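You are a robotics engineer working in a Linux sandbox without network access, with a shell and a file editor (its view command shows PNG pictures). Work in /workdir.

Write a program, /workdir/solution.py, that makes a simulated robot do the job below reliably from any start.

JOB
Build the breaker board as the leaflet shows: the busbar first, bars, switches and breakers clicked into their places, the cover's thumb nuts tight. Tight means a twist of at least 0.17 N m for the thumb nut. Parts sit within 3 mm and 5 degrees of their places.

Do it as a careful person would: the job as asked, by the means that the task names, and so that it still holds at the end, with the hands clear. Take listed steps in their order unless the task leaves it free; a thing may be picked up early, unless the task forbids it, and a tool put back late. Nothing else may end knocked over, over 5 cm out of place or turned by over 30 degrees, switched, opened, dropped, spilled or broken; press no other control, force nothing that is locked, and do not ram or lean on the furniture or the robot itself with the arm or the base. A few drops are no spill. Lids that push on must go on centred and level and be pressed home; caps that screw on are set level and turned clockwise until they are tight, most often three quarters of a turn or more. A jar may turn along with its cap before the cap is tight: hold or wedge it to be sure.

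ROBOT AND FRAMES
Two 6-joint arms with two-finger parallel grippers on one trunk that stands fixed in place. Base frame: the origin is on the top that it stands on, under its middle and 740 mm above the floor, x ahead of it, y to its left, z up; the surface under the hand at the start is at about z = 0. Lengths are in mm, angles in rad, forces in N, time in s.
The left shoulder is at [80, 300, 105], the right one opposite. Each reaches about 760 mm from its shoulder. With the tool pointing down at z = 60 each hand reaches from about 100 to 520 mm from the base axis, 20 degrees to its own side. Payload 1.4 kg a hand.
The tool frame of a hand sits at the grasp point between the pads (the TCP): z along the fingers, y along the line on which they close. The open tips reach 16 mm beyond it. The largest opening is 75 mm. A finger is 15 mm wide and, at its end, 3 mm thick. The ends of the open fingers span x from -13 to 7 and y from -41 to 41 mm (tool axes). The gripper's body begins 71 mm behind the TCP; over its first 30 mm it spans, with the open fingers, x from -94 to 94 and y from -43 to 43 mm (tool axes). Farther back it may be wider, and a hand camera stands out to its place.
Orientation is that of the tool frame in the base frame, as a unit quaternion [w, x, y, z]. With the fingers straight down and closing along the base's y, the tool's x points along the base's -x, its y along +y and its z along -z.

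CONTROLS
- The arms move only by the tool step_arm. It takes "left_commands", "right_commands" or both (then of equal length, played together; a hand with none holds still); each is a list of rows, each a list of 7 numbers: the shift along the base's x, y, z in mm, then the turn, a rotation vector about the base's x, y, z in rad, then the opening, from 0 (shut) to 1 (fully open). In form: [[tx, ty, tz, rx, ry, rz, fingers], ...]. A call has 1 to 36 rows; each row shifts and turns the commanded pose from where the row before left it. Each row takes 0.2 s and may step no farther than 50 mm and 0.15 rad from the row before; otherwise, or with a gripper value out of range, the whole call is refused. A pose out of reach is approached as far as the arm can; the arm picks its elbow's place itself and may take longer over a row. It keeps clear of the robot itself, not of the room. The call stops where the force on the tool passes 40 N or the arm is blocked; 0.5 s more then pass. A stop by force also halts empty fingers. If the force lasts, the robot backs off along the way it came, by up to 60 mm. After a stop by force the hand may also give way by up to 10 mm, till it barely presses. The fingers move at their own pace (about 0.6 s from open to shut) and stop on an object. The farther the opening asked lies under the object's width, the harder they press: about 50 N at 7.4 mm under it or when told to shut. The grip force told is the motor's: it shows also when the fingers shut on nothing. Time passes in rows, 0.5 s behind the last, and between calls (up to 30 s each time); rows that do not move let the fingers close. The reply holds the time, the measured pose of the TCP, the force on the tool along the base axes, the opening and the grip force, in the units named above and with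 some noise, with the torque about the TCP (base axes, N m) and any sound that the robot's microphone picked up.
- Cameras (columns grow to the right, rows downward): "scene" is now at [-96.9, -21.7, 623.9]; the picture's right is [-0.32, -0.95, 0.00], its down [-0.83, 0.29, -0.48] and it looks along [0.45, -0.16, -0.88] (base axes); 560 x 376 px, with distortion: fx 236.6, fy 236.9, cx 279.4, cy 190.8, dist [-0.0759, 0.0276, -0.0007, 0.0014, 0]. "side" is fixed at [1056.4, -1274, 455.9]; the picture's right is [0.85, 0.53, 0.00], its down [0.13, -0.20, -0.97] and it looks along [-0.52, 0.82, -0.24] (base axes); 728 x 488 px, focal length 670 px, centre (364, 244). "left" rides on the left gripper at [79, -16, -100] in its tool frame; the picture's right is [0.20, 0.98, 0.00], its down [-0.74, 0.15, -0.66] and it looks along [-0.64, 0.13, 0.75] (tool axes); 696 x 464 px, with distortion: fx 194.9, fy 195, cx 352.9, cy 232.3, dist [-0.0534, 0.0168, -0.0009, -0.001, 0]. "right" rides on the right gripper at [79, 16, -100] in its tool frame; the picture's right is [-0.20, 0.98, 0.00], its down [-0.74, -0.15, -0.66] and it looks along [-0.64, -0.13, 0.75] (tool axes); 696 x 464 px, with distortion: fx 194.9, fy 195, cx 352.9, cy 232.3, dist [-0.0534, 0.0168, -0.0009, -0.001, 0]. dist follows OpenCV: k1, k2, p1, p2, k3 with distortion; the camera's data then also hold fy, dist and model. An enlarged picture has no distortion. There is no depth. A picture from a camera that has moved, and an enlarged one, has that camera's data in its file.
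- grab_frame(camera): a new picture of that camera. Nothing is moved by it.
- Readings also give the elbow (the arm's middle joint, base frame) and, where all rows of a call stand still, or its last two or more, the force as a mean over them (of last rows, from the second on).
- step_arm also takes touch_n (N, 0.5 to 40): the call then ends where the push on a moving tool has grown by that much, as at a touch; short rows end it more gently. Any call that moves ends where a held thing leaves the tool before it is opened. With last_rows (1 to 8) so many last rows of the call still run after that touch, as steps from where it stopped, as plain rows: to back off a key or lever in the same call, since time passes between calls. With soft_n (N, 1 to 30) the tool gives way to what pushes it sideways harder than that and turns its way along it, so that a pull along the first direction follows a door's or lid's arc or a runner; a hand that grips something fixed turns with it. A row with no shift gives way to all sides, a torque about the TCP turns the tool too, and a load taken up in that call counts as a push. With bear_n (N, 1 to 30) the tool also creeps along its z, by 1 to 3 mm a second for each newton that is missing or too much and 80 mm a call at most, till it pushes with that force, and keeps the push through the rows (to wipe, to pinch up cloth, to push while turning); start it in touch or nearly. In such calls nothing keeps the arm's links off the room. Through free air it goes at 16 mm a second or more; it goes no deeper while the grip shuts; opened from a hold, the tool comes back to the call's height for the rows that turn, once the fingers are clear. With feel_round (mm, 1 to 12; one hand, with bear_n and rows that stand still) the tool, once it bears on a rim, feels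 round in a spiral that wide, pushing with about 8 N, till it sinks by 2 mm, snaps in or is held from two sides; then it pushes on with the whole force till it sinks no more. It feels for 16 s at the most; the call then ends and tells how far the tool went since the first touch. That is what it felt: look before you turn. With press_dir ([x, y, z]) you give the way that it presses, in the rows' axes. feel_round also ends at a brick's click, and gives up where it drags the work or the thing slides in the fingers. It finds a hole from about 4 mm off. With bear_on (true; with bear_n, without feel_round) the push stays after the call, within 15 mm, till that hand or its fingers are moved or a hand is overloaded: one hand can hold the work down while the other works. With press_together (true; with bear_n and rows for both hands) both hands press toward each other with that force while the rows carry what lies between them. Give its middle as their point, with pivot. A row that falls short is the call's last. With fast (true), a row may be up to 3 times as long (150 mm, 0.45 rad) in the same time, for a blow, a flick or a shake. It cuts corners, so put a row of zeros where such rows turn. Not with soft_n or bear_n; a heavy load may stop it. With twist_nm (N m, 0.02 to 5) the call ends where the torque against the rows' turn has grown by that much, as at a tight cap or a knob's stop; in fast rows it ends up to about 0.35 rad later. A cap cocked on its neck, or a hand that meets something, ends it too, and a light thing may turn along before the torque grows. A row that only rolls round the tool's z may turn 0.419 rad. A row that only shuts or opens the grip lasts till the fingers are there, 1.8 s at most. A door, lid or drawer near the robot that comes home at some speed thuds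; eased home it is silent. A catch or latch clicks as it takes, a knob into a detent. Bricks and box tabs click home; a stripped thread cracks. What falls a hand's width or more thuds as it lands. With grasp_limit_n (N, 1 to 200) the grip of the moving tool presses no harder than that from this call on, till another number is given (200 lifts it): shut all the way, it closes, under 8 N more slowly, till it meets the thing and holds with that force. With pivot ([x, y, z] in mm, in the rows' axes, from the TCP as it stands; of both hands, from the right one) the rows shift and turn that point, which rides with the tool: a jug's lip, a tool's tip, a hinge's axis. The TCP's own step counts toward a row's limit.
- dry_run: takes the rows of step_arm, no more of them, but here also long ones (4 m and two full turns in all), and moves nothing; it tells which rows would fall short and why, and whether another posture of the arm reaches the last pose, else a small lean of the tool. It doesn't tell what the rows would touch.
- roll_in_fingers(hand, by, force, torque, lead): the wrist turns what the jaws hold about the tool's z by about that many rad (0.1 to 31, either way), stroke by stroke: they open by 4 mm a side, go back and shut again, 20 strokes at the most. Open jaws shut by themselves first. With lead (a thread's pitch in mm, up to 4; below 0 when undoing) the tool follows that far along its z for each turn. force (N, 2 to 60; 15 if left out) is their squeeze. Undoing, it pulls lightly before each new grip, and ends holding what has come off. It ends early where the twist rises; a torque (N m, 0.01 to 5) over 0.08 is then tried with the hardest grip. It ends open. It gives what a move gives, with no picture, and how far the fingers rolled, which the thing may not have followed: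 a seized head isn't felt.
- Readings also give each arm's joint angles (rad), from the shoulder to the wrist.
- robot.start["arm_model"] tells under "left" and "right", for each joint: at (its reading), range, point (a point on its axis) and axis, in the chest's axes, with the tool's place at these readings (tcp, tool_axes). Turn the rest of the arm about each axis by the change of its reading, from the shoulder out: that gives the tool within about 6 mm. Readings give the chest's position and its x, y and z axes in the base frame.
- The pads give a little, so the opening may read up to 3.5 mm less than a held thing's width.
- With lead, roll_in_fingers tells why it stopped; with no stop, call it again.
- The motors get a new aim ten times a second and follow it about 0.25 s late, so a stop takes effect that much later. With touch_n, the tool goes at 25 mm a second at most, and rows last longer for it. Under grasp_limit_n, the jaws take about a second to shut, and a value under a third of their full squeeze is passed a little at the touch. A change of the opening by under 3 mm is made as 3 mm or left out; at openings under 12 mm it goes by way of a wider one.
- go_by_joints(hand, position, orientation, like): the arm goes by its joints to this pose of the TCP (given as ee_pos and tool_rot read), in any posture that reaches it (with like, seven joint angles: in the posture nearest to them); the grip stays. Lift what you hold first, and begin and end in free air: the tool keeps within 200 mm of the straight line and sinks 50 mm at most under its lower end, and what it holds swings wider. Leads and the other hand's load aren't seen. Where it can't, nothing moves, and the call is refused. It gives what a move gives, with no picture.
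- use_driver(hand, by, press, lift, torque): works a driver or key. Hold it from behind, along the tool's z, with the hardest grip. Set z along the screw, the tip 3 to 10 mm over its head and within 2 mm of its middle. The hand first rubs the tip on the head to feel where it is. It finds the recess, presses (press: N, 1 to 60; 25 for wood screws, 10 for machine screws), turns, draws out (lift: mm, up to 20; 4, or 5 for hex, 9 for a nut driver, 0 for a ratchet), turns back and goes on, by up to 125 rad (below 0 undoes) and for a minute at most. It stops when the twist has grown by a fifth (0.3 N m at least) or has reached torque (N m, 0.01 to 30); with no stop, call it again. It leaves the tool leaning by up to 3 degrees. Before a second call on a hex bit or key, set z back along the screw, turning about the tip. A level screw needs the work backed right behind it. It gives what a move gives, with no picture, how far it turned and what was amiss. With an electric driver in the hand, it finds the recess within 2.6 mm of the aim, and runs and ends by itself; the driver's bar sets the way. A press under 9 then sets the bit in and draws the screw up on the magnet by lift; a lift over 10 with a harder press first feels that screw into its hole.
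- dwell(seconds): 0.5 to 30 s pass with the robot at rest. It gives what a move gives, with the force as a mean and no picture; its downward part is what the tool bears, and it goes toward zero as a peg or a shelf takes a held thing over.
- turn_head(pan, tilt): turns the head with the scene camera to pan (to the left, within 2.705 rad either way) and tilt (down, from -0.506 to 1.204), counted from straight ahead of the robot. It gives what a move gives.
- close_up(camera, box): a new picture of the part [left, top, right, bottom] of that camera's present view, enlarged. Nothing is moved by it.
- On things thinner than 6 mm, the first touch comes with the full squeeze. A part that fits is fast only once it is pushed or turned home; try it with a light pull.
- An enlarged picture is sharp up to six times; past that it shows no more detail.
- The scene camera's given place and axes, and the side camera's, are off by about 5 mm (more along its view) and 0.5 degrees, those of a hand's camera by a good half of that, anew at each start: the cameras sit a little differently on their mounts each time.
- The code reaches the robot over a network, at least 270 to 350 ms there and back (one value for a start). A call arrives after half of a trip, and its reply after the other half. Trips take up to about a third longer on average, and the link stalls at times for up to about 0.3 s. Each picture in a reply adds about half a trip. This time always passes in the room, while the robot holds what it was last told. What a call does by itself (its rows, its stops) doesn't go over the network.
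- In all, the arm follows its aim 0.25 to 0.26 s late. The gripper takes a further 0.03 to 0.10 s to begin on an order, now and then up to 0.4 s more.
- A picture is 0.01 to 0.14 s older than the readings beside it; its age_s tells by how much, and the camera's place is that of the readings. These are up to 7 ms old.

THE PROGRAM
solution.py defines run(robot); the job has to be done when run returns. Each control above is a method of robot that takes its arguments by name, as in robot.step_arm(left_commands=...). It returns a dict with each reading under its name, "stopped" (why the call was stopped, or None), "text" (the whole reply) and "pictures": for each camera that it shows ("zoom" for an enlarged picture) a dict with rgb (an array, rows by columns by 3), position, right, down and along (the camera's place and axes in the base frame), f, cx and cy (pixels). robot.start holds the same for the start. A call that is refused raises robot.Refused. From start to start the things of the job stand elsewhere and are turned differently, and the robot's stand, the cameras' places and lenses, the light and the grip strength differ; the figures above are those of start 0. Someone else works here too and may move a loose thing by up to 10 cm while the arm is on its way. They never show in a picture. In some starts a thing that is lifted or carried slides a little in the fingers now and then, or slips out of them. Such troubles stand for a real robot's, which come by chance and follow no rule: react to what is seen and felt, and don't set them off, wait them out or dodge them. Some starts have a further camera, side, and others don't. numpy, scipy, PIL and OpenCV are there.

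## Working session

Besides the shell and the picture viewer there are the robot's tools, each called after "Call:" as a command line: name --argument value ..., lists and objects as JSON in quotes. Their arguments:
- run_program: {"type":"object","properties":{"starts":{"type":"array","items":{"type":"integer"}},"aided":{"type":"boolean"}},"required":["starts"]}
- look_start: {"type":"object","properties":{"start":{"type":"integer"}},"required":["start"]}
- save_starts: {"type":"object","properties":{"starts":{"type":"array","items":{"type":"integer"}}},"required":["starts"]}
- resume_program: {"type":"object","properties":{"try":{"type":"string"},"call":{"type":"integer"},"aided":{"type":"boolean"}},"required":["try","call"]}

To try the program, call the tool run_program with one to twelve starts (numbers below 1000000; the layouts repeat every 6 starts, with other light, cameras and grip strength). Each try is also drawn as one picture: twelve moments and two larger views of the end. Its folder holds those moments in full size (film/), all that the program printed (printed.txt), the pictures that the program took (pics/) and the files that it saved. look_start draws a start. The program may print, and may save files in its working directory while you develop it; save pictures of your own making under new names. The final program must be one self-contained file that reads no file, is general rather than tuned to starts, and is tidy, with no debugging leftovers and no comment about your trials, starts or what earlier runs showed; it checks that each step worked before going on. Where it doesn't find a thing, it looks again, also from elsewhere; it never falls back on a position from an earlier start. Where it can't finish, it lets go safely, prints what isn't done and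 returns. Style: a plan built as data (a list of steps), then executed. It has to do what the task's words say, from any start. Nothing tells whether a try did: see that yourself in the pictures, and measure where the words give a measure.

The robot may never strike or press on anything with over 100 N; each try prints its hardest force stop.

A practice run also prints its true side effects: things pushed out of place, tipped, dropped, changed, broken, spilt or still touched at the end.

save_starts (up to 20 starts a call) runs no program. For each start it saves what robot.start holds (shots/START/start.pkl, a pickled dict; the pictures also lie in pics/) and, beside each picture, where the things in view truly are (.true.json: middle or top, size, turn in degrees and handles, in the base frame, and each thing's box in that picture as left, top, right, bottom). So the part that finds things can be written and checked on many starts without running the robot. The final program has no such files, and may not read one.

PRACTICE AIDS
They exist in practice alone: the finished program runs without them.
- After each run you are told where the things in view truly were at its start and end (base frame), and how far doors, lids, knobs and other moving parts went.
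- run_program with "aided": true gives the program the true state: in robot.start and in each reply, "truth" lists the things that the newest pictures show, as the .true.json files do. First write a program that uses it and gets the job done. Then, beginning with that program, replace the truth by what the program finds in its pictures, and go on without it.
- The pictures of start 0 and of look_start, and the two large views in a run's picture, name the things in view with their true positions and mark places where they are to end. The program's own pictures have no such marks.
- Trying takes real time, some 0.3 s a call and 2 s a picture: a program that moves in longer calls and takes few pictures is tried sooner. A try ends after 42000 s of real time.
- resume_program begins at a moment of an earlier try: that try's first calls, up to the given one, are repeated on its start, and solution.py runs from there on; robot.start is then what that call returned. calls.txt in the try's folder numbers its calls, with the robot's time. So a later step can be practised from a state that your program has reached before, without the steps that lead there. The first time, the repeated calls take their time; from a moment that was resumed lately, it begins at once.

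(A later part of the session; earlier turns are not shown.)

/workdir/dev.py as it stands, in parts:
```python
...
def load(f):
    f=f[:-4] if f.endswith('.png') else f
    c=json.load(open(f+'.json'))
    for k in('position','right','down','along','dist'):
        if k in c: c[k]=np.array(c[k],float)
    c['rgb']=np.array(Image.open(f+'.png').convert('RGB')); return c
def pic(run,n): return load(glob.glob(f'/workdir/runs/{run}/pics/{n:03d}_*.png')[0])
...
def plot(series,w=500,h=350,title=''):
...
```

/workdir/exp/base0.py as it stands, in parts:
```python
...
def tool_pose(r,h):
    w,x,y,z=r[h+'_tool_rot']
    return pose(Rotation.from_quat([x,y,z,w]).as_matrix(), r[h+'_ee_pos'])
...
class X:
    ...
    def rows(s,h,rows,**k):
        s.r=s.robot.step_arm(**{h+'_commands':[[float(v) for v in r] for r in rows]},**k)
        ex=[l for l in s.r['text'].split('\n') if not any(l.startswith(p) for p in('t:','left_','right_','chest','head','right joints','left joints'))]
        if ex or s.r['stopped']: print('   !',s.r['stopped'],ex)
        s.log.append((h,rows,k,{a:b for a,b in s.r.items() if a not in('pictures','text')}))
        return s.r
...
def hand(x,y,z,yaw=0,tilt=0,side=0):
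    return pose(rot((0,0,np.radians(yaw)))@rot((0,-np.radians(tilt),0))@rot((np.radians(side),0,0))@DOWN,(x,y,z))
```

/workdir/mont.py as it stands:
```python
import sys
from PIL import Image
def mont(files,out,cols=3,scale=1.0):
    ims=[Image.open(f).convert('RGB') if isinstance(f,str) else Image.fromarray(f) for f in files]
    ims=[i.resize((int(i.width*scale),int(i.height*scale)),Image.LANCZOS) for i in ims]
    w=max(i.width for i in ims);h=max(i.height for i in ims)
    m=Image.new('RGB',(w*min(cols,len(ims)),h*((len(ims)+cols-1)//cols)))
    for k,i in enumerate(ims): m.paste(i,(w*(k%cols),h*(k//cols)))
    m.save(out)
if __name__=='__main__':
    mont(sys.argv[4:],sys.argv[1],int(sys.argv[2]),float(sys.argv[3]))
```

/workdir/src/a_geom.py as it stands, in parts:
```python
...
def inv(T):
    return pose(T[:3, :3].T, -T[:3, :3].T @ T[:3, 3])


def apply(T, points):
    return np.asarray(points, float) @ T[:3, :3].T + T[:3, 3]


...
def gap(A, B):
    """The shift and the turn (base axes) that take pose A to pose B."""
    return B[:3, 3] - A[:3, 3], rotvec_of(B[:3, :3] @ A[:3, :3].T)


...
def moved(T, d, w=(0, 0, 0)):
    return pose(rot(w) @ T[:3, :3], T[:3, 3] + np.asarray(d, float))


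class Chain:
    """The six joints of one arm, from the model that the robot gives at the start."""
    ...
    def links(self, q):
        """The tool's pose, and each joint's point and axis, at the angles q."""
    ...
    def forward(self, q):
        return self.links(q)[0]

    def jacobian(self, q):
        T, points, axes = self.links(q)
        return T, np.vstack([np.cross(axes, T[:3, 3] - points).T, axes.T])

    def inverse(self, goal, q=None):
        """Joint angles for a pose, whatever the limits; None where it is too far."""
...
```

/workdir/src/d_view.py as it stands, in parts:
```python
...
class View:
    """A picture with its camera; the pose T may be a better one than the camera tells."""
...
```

View /workdir/pics/m.png

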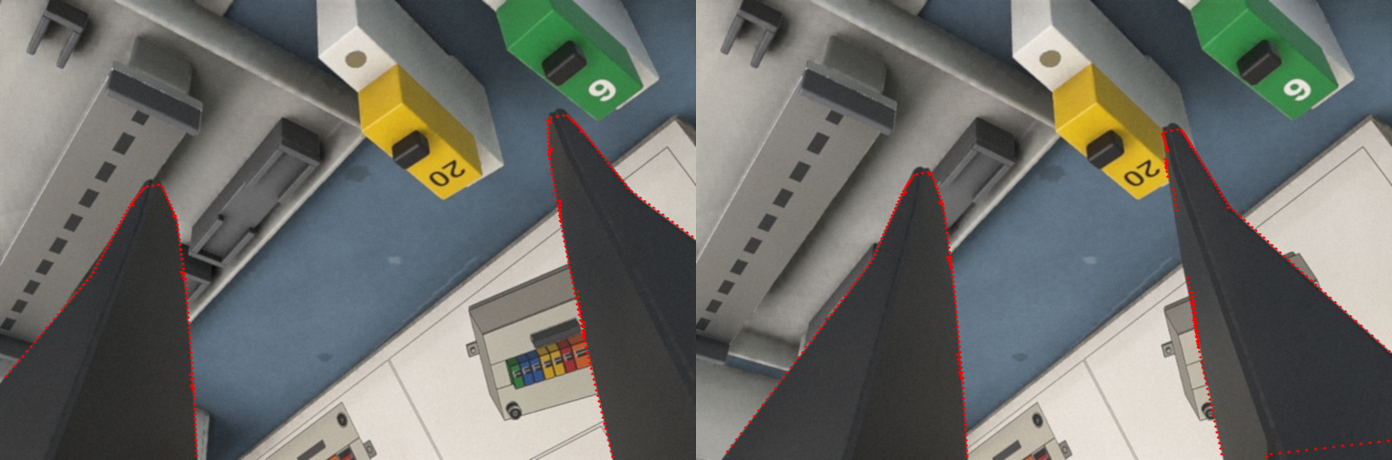

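```bash
cd /workdir
cat > t.py <<'EOF'
from dev import *
exec(open('exp/base0.py').read())
s=pickle.load(open('shots/6/start.pkl','rb'))
c=Chain(s['arm_model']['right'],np.array(s['chest position']))
T,p,a=c.links(c.at); print(apply(inv(T),p), a@T[:3,:3]); print(c.limits); print(c.at)
print(open('runs/008_start6/calls.txt').read()[:200])
ims=[]
for n in (9,26,33,37):
    v=View(pic('008_start6',n)); ims.append(cv2.resize(v.rgb[130:464,150:600],None,fx=1.6,fy=1.6,interpolation=cv2.INTER_CUBIC))
ims=[np.clip(255*(i/255.)**.6,0,255).astype('u1') for i in ims]
mont(ims,'pics/m.png',2)
EOF
python3 t.py
```

```text
[[ 336.84  -10.19   64.05]
 [ 317.64   -9.22   22.78]
 [ 207.22   -3.75 -216.97]
 [ -43.94    1.15 -240.31]
 [ -83.49    0.76 -166.27]
 [ -43.97   -0.01 -131.  ]] [[ 0.02  0.01 -1.  ]
 [ 0.02  1.    0.01]
 [ 0.02  1.    0.01]
 [ 0.02  1.    0.01]
 [ 1.   -0.02  0.  ]
 [ 0.    0.    1.  ]]
[[-2.58  3.02]
 [-1.54  2.06]
 [ 0.03  3.05]
 [-1.54  1.54]
 [ 0.03  3.11]
 [-2.06  2.06]]
[0.01 0.45 1.29 1.42 1.56 0.02]
1 1.7 s step_arm
2 4.3 s step_arm
3 5.5 s step_arm
4 7.3 s step_arm
5 10.9 s step_arm
6 12.1 s step_arm
7 12.5 s grab_frame
8 12.9 s close_up
9 13.4 s grab_frame
10 13.9 s close_up
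11 16.1 s step_arm
```

View /workdir/pics/m.png

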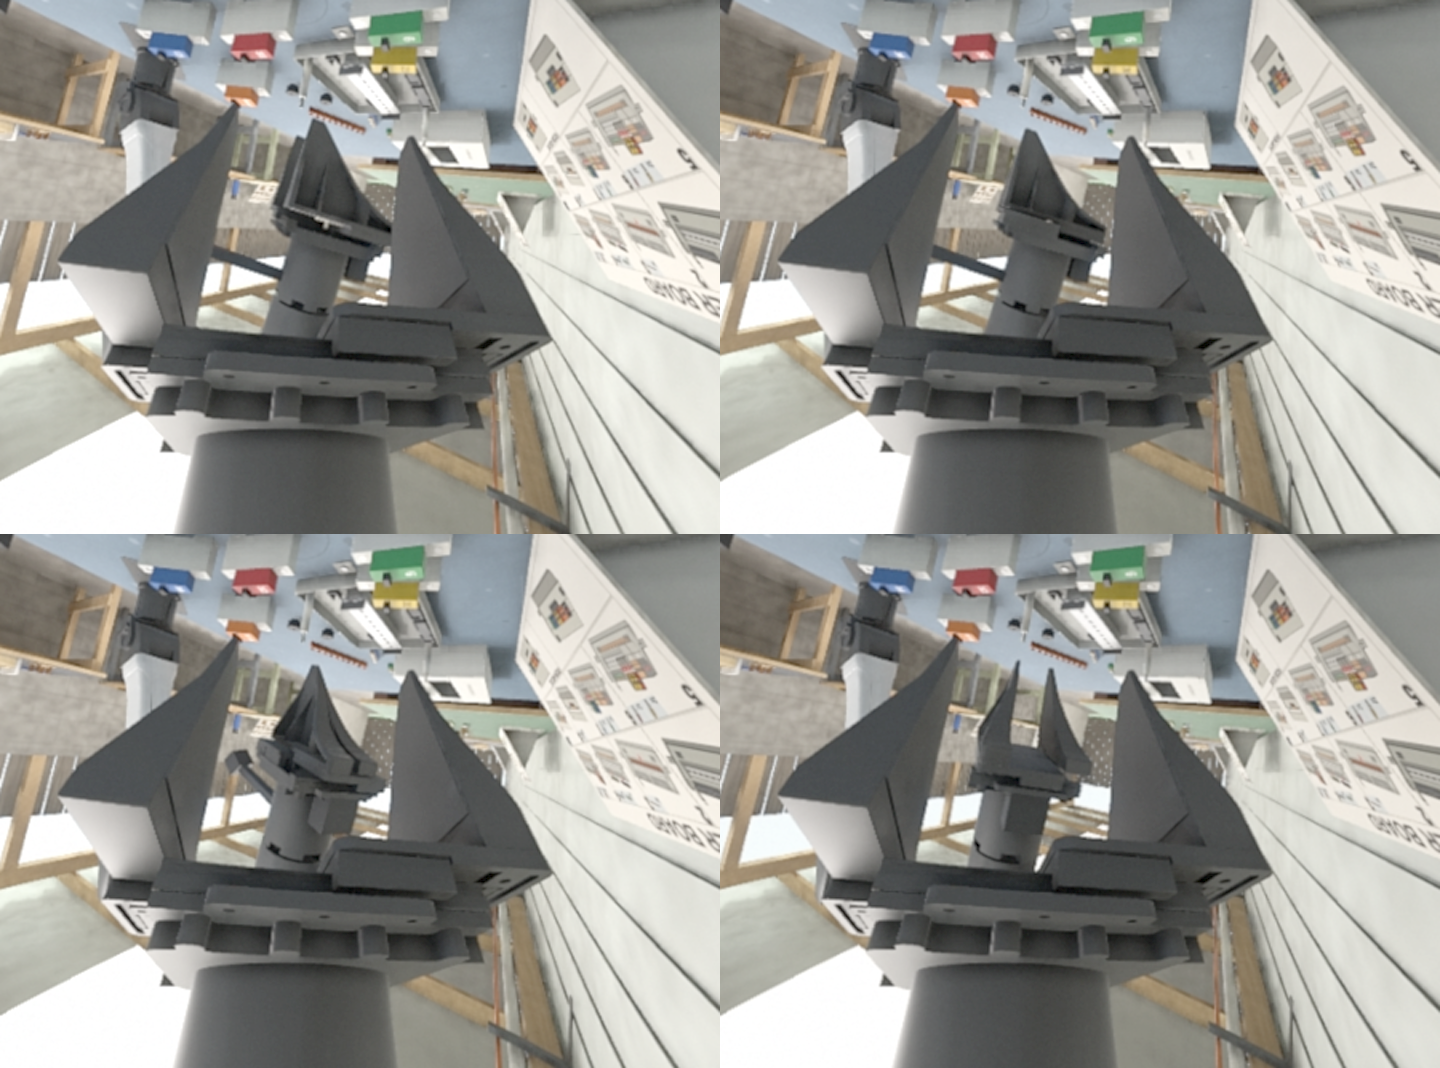

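```bash
cd /workdir
cat exp/e3.py; cat t2.py; ls runs/007_start6 runs/006_start6
```

```text
def run(robot):
    x=X(robot); h='right'; s=robot.start
    c=Chain(s['arm_model'][h],np.array(s['chest position']))
    B=flat_pose(420,-153,np.radians(-44.5))
    C=x.T(h); out=[]
    def cmd(q,n=1,tail=0):
        nonlocal C
        G=c.forward(q); d,w=gap(C,G)
        x.rows(h,[list(d/n)+list(w/n)+[1]]*n+[[0]*6+[1]]*tail); C=G
        out.append((q.copy(),np.array(x.r[h+'_joint angles'])[c.USED],x.T(h),x.r['t'],x.r[h+'_wrist_force']))
    q0=c.inverse(hand(380,-170,125,-20,3)); cmd(q0,12,2)
    sg=np.array([.3,1,-1,1,1,1])
    for a in list(range(0,48,3))+list(range(48,-48,-3))+list(range(-48,48,2))+list(range(48,0,-1)):
        cmd(q0+sg*a/1000)
        if a%12==0:
            x.frame(h)
    for a in (60,-60,-30,30,25,35,-10,-20,-25,-28,-30):
        cmd(q0+sg*a/1000,4,1); cmd(q0+sg*a/1000,1,4)
    pickle.dump(out,open('out.pkl','wb'))
from dev import *
exec(open('models_dev.py').read()); exec(open('exp/base0.py').read())
P,Ts=pickle.load(open('board2.pkl','rb'))
S=Shape(board(P),3)
s=pickle.load(open('shots/6/start.pkl','rb'))
c=Chain(s['arm_model']['right'],np.array(s['chest position']))
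M=inv(tool_pose(s,'right'))@View(s['pictures']['right']).T; print(M)
B=flat_pose(420.7,-152.8,np.radians(-44.5))
data=[]
def add(run,n,T=None):
    vs=shot(run,n); cam=vs[0].T
    if T is None:
        E=moved(cam,(0,0,3),np.radians([0,-1.4,2.3])); T=cam@inv(E)@B
        cov=doubt(8,1)+doubt(0,2,cam[:3,3]-T[:3,3])
        f=max((fit_pose(vs[:1],S,T,cov,start=s,reaches=(6,4,3)) for s in search(vs[0],S,[T],cov,20)),key=lambda f:f.score)
    else: f=fit_pose(vs,S,T,doubt(5,3),reaches=(4,))
    data.append((run,n,cam,f.T,f.cov,f.score))
for (r,n),T in zip([('005_start6',n) for n in(15,22,29,36)]+[('006_start6',n) for n in(3,15,24,33)],Ts): add(r,n,T)
for n in (41,46,51,56,61,66,71,76,80,85,98): add('006_start6',n)
for f in sorted(glob.glob('runs/007_start6/pics/*right.png'))[1:]: add('007_start6',int(f.split('/')[-1][:3]))
pickle.dump(data,open('cal.pkl','wb'))
for run,n,cam,T,cov,sc in data:
    tool=cam@inv(M); true=B@inv(T)@tool; d,w=gap(tool,true); q=c.inverse(tool)
    J=c.jacobian(q)[1]
    print(run[:3],n,round(sc,2),d.round(1),np.degrees(w).round(2),'sd',np.sqrt(np.diag(cov))[:3].max().round(2),np.degrees(np.sqrt(np.diag(cov))[3:].max()).round(2),'dq',(np.linalg.solve(J,np.r_[d,w])*1e3).round())
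runs/006_start6:
calls.txt
film
film.png
log.pkl
pics
printed.txt
solution.py

runs/007_start6:
calls.txt
film
film.png
out.pkl
pics
printed.txt
solution.py
```

```bash
cd /workdir && cat > t.py <<'EOF'
from dev import *
exec(open('exp/base0.py').read())
s=pickle.load(open('shots/6/start.pkl','rb'))
c=Chain(s['arm_model']['right'],np.array(s['chest position']))
for run in ('006_start6','007_start6'):
    log=pickle.load(open(f'runs/{run}/log.pkl','rb'))
    C=tool_pose(s,'right'); rows=[]
    for h,R,k,r in log:
        if h!='right': continue
        for x in R: C=moved(C,x[:3],x[3:6])
        q=np.array(r['right_joint angles'])[Chain.USED]; qc=c.inverse(C,q); T,J=c.jacobian(q)
        tau=J.T@np.r_[np.array(r['right_wrist_force'])/1000,r['right_torque']]
        if qc is not None: rows.append(np.r_[(qc-q)*1000,tau])
    A=np.array(rows); print(run,len(A),[k for k in r])
    ims=[]
    for j in range(6):
        d=np.diff(A[:,j]); t=np.diff(A[:,6+j]); print(j,np.corrcoef(d,t)[0,1].round(2),(t@d/(d@d)*1000).round(1),A[:,6+j].std().round(3))
        ims.append(plot([(np.arange(len(A)),A[:,j]),(np.arange(len(A)),-A[:,6+j]/A[:,6+j].std()*A[:,j].std())],460,300,f'j{j}'))
mont(ims,'pics/m.png',3)
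print({k:v for k,v in r.items() if 'right' in k})
EOF
python3 t.py
```

```text
006_start6 44 ['stopped', 't', 'left_ee_pos', 'left_tool_rot', 'left_wrist_force', 'left_torque', 'left_width', 'left_finger_force', 'left_joint angles', 'left_elbow', 'right_ee_pos', 'right_tool_rot', 'right_wrist_force', 'right_torque', 'right_width', 'right_finger_force', 'right_joint angles', 'right_elbow', "right joints allow a turn about the tool's z of", 'chest position', 'chest axes', 'head pan, tilt']
0 -0.33 -19.1 0.205
1 0.39 5.8 0.29
2 -0.89 -37.7 0.719
3 0.48 18.2 0.54
4 -0.12 -1.2 0.105
5 0.28 0.9 0.067Traceback (most recent call last):
  File "/workdir/t.py", line 6, in <module>
    log=pickle.load(open(f'runs/{run}/log.pkl','rb'))
                    ~~~~^^^^^^^^^^^^^^^^^^^^^^^^^^^^
FileNotFoundError: [Errno 2] No such file or directory: 'runs/007_start6/log.pkl'
```

View /workdir/pics/m.png

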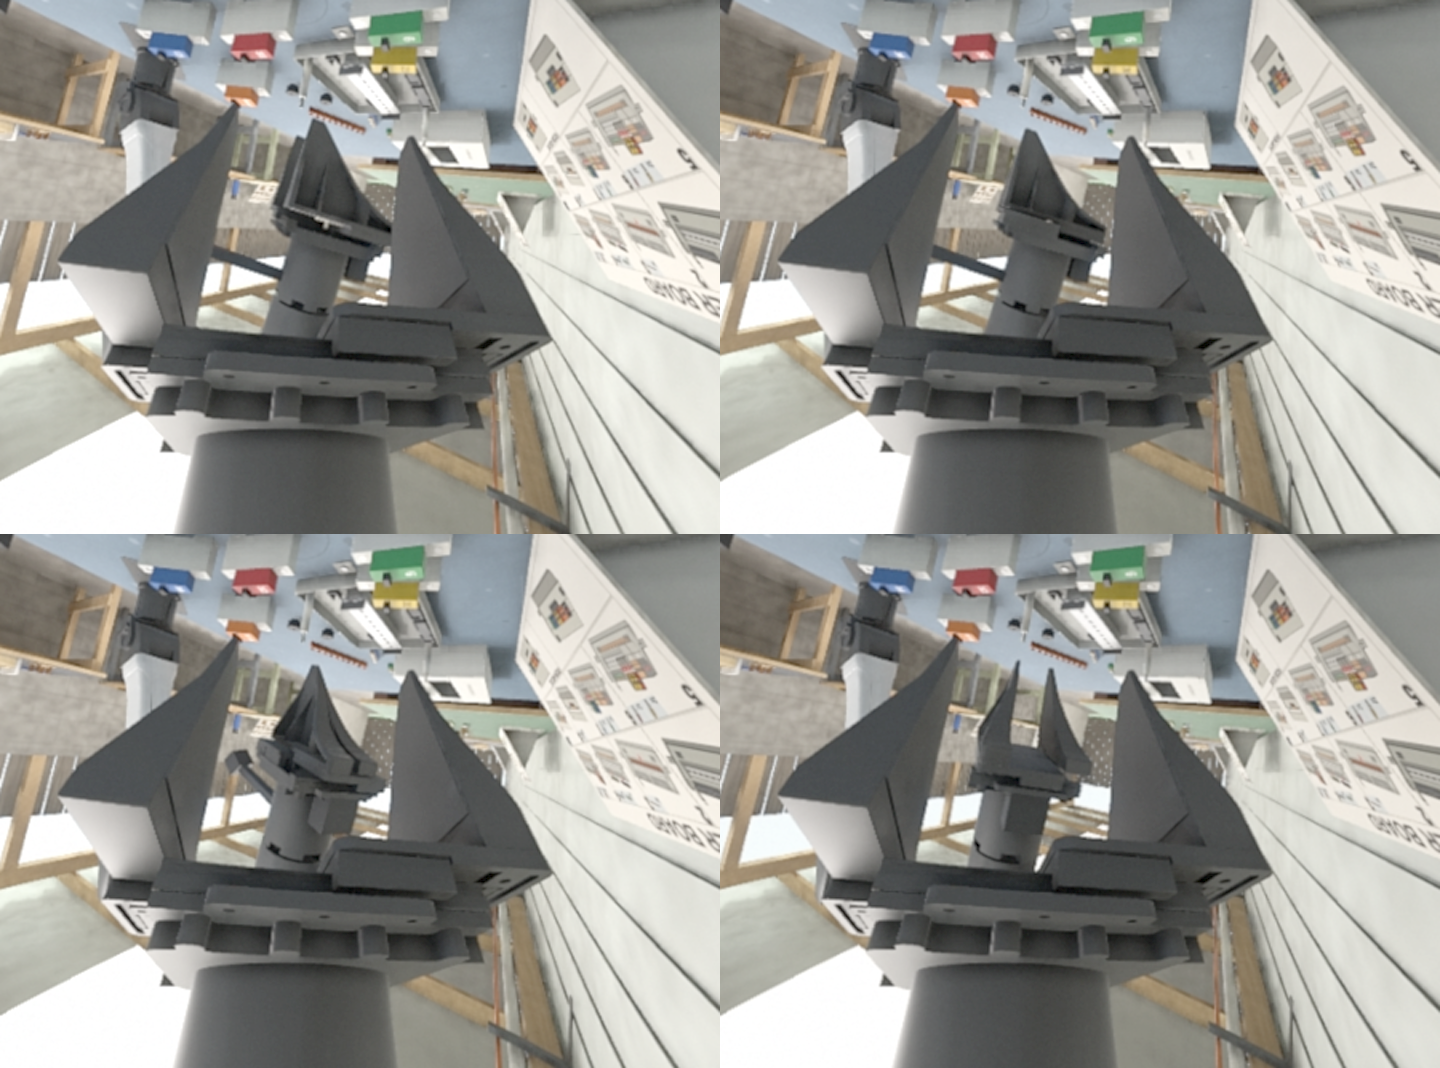

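```bash
cd /workdir && cat > exp/e5.py <<'EOF'
def run(robot):
    x=X(robot); h='right'; s=robot.start
    c=Chain(s['arm_model'][h],np.array(s['chest position']))
    C=x.T(h); out=[]
    def cmd(q,n=1,tail=2,tag='',**k):
        nonlocal C
        G=c.forward(q); d,w=gap(C,G)
        x.rows(h,[list(d/n)+list(w/n)+[0]]*n+[[0]*6+[0]]*tail,**k); C=G
        out.append((tag,q.copy(),np.array(x.r[h+'_joint angles'])[c.USED],x.T(h),x.r['t'],x.r[h+'_wrist_force'],x.r[h+'_torque']))
    G=hand(380,-430,100,-30,5); cmd(c.inverse(G),8)
    G=hand(300,-470,60,-30,5); q0=c.inverse(G); cmd(q0,8)
    sg=np.array([.3,1,-1,1,1,1])
    for a in list(range(0,42,6))+list(range(42,-42,-6))+list(range(-42,1,6)):
        cmd(q0+sg*a/1000,1,4,'free')
    for z in list(range(40,-42,-4))+list(range(-40,41,8)):
        cmd(c.inverse(hand(300,-470,z,-30,5)),1,4,'press'); print(z,x.r['right_ee_pos'],x.r['right_wrist_force'],x.r['right_torque'])
    cmd(c.inverse(hand(300,-470,18,-30,5)),2,2,'press')
    for n in (5,15,28):
        cmd(c.inverse(hand(300,-470,18,-30,5)),1,10,'bear',bear_n=n); print(n,x.r['right_ee_pos'],x.r['right_tool_rot'],x.r['right_wrist_force'],x.r['right_torque'])
    for k in range(3):
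        cmd(c.inverse(hand(300,-470,18,-30,5)),1,4,'after'); print(x.r['right_ee_pos'],x.r['right_tool_rot'],x.r['right_wrist_force'],x.r['right_torque'])
    cmd(c.inverse(hand(300,-470,18,-30,5)),1,4,'feel',bear_n=20,feel_round=4); print(x.r['text'])
    cmd(c.inverse(hand(300,-470,60,-30,5)),4,4,'up'); print(x.r['text'])
    pickle.dump(out,open('out.pkl','wb'))
EOF
./mk src/a_geom.py exp/base0.py exp/e5.py
```

```text
(no output)
```

Call:
run_program --starts '[6]'

```text
start 6: the program ran to its end; ended at 153 s after 72 calls; force stops 0; side effects: none; picture: runs/009_start6/film.png
truly, at the start (base frame, mm): comb busbar middle [437.0, -408.0, 10.0], turned -21.0 degrees; breaker board cover middle [661.0, -305.0, 41.0], turned -43.0 degrees; blue neutral bar middle [491.0, -336.0, 10.0], turned -57.0 degrees; green earth bar middle [594.0, -419.0, 10.0], turned -34.0 degrees; black main switch middle [326.0, 147.0, 37.0], turned -11.0 degrees; orange safety switch middle [213.0, -238.0, 37.0], turned -66.0 degrees; red breaker middle [219.0, -54.0, 37.0], turned -54.0 degrees; yellow breaker middle [360.0, 1.0, 37.0], turned -58.0 degrees; yellow breaker middle [123.0, 44.0, 37.0], turned -71.0 degrees; blue breaker middle [126.0, -107.0, 37.0], turned -72.0 degrees; blue breaker middle [220.0, 194.0, 37.0], turned -43.0 degrees; green breaker middle [335.0, 50.0, 37.0], turned -49.0 degrees; thumb nut middle [300.0, -280.0, 9.0], turned -62.0 degrees; thumb nut middle [367.0, -284.0, 9.0], turned -48.0 degrees; torch middle [297.0, 410.0, 22.0], turned -25.0 degrees; leaflet middle [639.0, 34.0, 133.0], turned -44.0 degrees
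truly, at the end (base frame, mm): comb busbar middle [437.0, -408.0, 10.0], turned -21.0 degrees; breaker board cover middle [661.0, -305.0, 41.0], turned -43.0 degrees; blue neutral bar middle [491.0, -336.0, 10.0], turned -57.0 degrees; green earth bar middle [594.0, -419.0, 10.0], turned -34.0 degrees; black main switch middle [326.0, 147.0, 37.0], turned -11.0 degrees; orange safety switch middle [213.0, -238.0, 37.0], turned -66.0 degrees; red breaker middle [219.0, -54.0, 37.0], turned -54.0 degrees; yellow breaker middle [360.0, 1.0, 37.0], turned -58.0 degrees; yellow breaker middle [123.0, 44.0, 37.0], turned -71.0 degrees; blue breaker middle [126.0, -107.0, 37.0], turned -72.0 degrees; blue breaker middle [220.0, 194.0, 37.0], turned -43.0 degrees; green breaker middle [335.0, 50.0, 37.0], turned -49.0 degrees; thumb nut middle [300.0, -280.0, 9.0], turned -62.0 degrees; thumb nut middle [367.0, -284.0, 9.0], turned -48.0 degrees; torch middle [297.0, 410.0, 22.0], turned -25.0 degrees; leaflet middle [639.0, 34.0, 133.0], turned -44.0 degrees
.01, -0.05, 0.03]
40 [297.3, -466.3, 31.5] [-0.5, 0.4, -1.6] [0.01, -0.03, 0.04]
5 [303.8, -470.8, 16.5] [0.05, 0.253, 0.966, -0.01] [-0.5, -0.6, 7.9] [0.04, 0.01, 0.02]
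15 [303.6, -471.1, 15.4] [0.05, 0.253, 0.966, -0.01] [-0.6, 0.2, 17.1] [0.09, 0.15, 0.02]
28 [303.1, -470.9, 14.6] [0.049, 0.253, 0.966, -0.01] [-2.9, 0.7, 28.9] [0.11, 0.13, 0.0]
[303.1, -470.9, 14.6] [0.049, 0.253, 0.966, -0.01] [-2.4, 1.5, 29.3] [0.07, 0.13, 0.02]
[303.1, -470.9, 14.6] [0.049, 0.253, 0.966, -0.01] [-2.4, 1.7, 29.8] [0.09, 0.15, 0.04]
[303.1, -470.9, 14.6] [0.049, 0.253, 0.966, -0.01] [-3.0, 1.9, 30.6] [0.09, 0.16, 0.03]
   ! None ['the right tool went since the first touch: [-0.2, -0.2, 0.1]']
t: 150.0
left_ee_pos: [398.3, 293.2, 114.4]
left_tool_rot: [-0.005, -0.004, 1.0, -0.006]
left_wrist_force: [0.2, -0.9, 0.5]
left_mean force: [0.01, -0.02, 0.04]
left_torque: [-0.01, -0.01, 0.03]
left_width: 75.0
left_finger_force: 0.1
left_joint angles: [0.01, 0.442, 0.0, 1.328, 1.382, 1.559, 0.019]
left_elbow: [192.9, 298.9, 344.2]
right_ee_pos: [303.0, -471.6, 16.3]
right_tool_rot: [0.054, 0.26, 0.964, -0.005]
right_wrist_force: [0.5, -0.8, 8.3]
right_mean force: [-0.2, 0.64, 9.94]
right_torque: [0.05, 0.03, -0.02]
right_width: 0.0
right_finger_force: 38.4
right_joint angles: [-0.616, 0.248, 0.0, 1.976, 0.813, 1.545, -0.089]
right_elbow: [129.1, -348.9, 360.8]
right joints allow a turn about the tool's z of: [2.269, -2.094]
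the right tool went since the first touch: [-0.2, -0.2, 0.1]
chest position: [-0.0, -0.1, 105.0]
chest axes: [[1.0, 0.0, 0.0001], [0.0, 1.0, -0.0001], [-0.0001, 0.0001, 1.0]]
head pan, tilt: [-0.077, 0.935]
t: 152.4
left_ee_pos: [398.3, 293.2, 114.4]
left_tool_rot: [-0.005, -0.004, 1.0, -0.006]
left_wrist_force: [0.0, 0.3, -0.5]
left_mean force: [0.17, 0.09, 0.19]
left_torque: [-0.01, 0.01, -0.01]
left_width: 75.0
left_finger_force: 0.0
left_joint angles: [0.01, 0.442, 0.0, 1.328, 1.382, 1.559, 0.019]
left_elbow: [192.9, 298.9, 344.2]
right_ee_pos: [295.5, -467.7, 36.9]
right_tool_rot: [0.03, 0.261, 0.965, -0.001]
right_wrist_force: [-0.6, 0.0, -1.9]
right_mean force: [-0.11, 0.07, -1.3]
right_torque: [0.03, -0.03, 0.01]
right_width: 0.0
right_finger_force: 38.8
right_joint angles: [-0.616, 0.23, 0.0, 1.913, 0.939, 1.552, -0.087]
right_elbow: [126.2, -346.1, 362.1]
right joints allow a turn about the tool's z of: [2.269, -2.094]
chest position: [-0.0, -0.1, 105.0]
chest axes: [[1.0, 0.0, 0.0], [0.0, 1.0, 0.0], [0.0, 0.0, 1.0]]
head pan, tilt: [-0.077, 0.935]
```

```bash
cd /workdir && cat runs/009_start6/printed.txt | head -36; cat > t.py <<'EOF'
from dev import *
s=pickle.load(open('shots/6/start.pkl','rb'))
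c=Chain(s['arm_model']['right'],np.array(s['chest position']))
out=pickle.load(open('runs/009_start6/out.pkl','rb'))
A=[]
for tag,qc,q,T,t,F,M in out:
    J=c.jacobian(q)[1]; tau=J.T@np.r_[np.array(F)/1000,M]
    A.append(np.r_[(qc-q)*1000,tau])
A=np.array(A); tags=np.array([o[0] for o in out]); ims=[]
for tg in('free','press'):
  for j in range(6):
    B=A[tags==tg]; p=np.polyfit(B[:,j],B[:,6+j],1); print(tg,j,(p[0]*1000).round(1),(-p[1]/p[0]).round(1),((B[:,6+j]-np.polyval(p,B[:,j]))/p[0]).std().round(1))
    ims.append(plot([(B[:,j],B[:,6+j])],460,260,f'{tg} j{j}'))
mont(ims,'pics/m.png',3)
EOF
python3 t.py
```

```text
40 [303.0, -470.5, 47.4] [0.0, 0.2, 1.6] [0.05, 0.01, 0.03]
36 [303.3, -470.4, 44.6] [-0.2, 0.0, 1.0] [0.04, 0.03, 0.05]
32 [303.5, -470.9, 40.5] [0.3, -0.2, 0.8] [0.07, 0.03, 0.0]
28 [303.0, -470.3, 36.7] [-0.2, 0.1, 1.5] [0.03, -0.03, 0.06]
24 [303.5, -470.9, 32.6] [-0.5, -0.2, 0.1] [0.02, -0.01, 0.02]
20 [303.1, -470.5, 28.3] [0.2, -0.7, 1.1] [0.04, 0.02, 0.04]
16 [303.3, -470.7, 23.3] [0.1, -1.2, 1.4] [0.06, 0.01, 0.04]
12 [303.6, -470.8, 19.3] [-0.5, -0.7, 1.1] [0.01, -0.01, 0.04]
8 [303.2, -470.8, 16.5] [0.0, 0.0, 4.4] [0.06, 0.04, 0.03]
4 [303.3, -470.8, 16.3] [0.1, -0.5, 8.0] [0.05, 0.04, 0.01]
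0 [303.1, -471.0, 16.2] [0.4, -1.1, 11.1] [0.05, 0.05, 0.02]
-4 [303.1, -471.1, 16.0] [-0.5, -0.6, 13.5] [0.06, 0.07, 0.05]
-8 [303.3, -470.7, 16.0] [-0.5, 0.2, 16.0] [0.06, 0.06, 0.02]
-12 [303.3, -470.7, 15.8] [-0.2, 0.9, 19.1] [0.1, 0.12, 0.06]
-16 [303.2, -470.7, 15.6] [-0.4, 1.0, 22.8] [0.04, 0.1, 0.05]
-20 [303.2, -471.0, 15.2] [-0.9, 0.9, 25.0] [0.08, 0.12, 0.02]
-24 [303.0, -470.9, 14.9] [-1.5, 1.3, 27.4] [0.11, 0.1, 0.04]
-28 [302.5, -470.4, 14.1] [-3.8, 0.8, 29.5] [0.12, 0.16, 0.05]
-32 [300.8, -469.4, 11.6] [-2.3, 1.0, 29.6] [0.09, 0.13, 0.01]
-36 [300.5, -469.2, 10.9] [-2.6, 2.6, 32.7] [0.1, 0.15, 0.07]
-40 [300.5, -469.2, 10.7] [-2.9, 2.6, 35.3] [0.12, 0.16, 0.08]
-40 [300.4, -469.2, 10.7] [-2.9, 1.9, 35.3] [0.12, 0.13, 0.01]
-32 [300.8, -469.4, 11.4] [-2.8, 1.5, 30.7] [0.1, 0.15, 0.04]
-24 [303.1, -470.8, 15.1] [-2.8, 1.4, 27.1] [0.13, 0.13, 0.02]
-16 [303.2, -470.8, 15.5] [-2.3, 1.4, 22.2] [0.05, 0.06, 0.05]
-8 [303.2, -470.6, 15.6] [-1.7, 0.4, 17.1] [0.01, 0.03, 0.04]
0 [303.1, -470.7, 15.9] [-1.0, 1.4, 12.0] [0.03, 0.02, -0.01]
8 [303.0, -470.7, 16.2] [-0.9, 0.9, 3.2] [0.01, -0.01, 0.05]
16 [299.9, -468.4, 16.9] [-0.3, 1.1, -0.4] [0.04, -0.04, 0.0]
24 [297.5, -466.6, 20.1] [-0.7, 1.4, 0.0] [0.01, 0.0, 0.01]
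32 [297.1, -466.3, 25.7] [-1.5, -0.1, -1.7] [-0.01, -0.05, 0.03]
40 [297.3, -466.3, 31.5] [-0.5, 0.4, -1.6] [0.01, -0.03, 0.04]
5 [303.8, -470.8, 16.5] [0.05, 0.253, 0.966, -0.01] [-0.5, -0.6, 7.9] [0.04, 0.01, 0.02]
15 [303.6, -471.1, 15.4] [0.05, 0.253, 0.966, -0.01] [-0.6, 0.2, 17.1] [0.09, 0.15, 0.02]
28 [303.1, -470.9, 14.6] [0.049, 0.253, 0.966, -0.01] [-2.9, 0.7, 28.9] [0.11, 0.13, 0.0]
[303.1, -470.9, 14.6] [0.049, 0.253, 0.966, -0.01] [-2.4, 1.5, 29.3] [0.07, 0.13, 0.02]
free 0 -9.2 -6.1 18.9
free 1 13.1 -10.1 13.3
free 2 -48.1 3.3 5.5
free 3 35.0 -2.6 6.7
free 4 -0.3 71.7 332.2
free 5 -2.0 -6.2 14.3
press 0 -50.4 0.3 3.1
press 1 -92.0 4.7 7.2
press 2 -68.8 3.2 8.0
press 3 -9.2 1.0 22.0
press 4 1.8 0.9 53.2
press 5 -6.3 7.2 5.1
```

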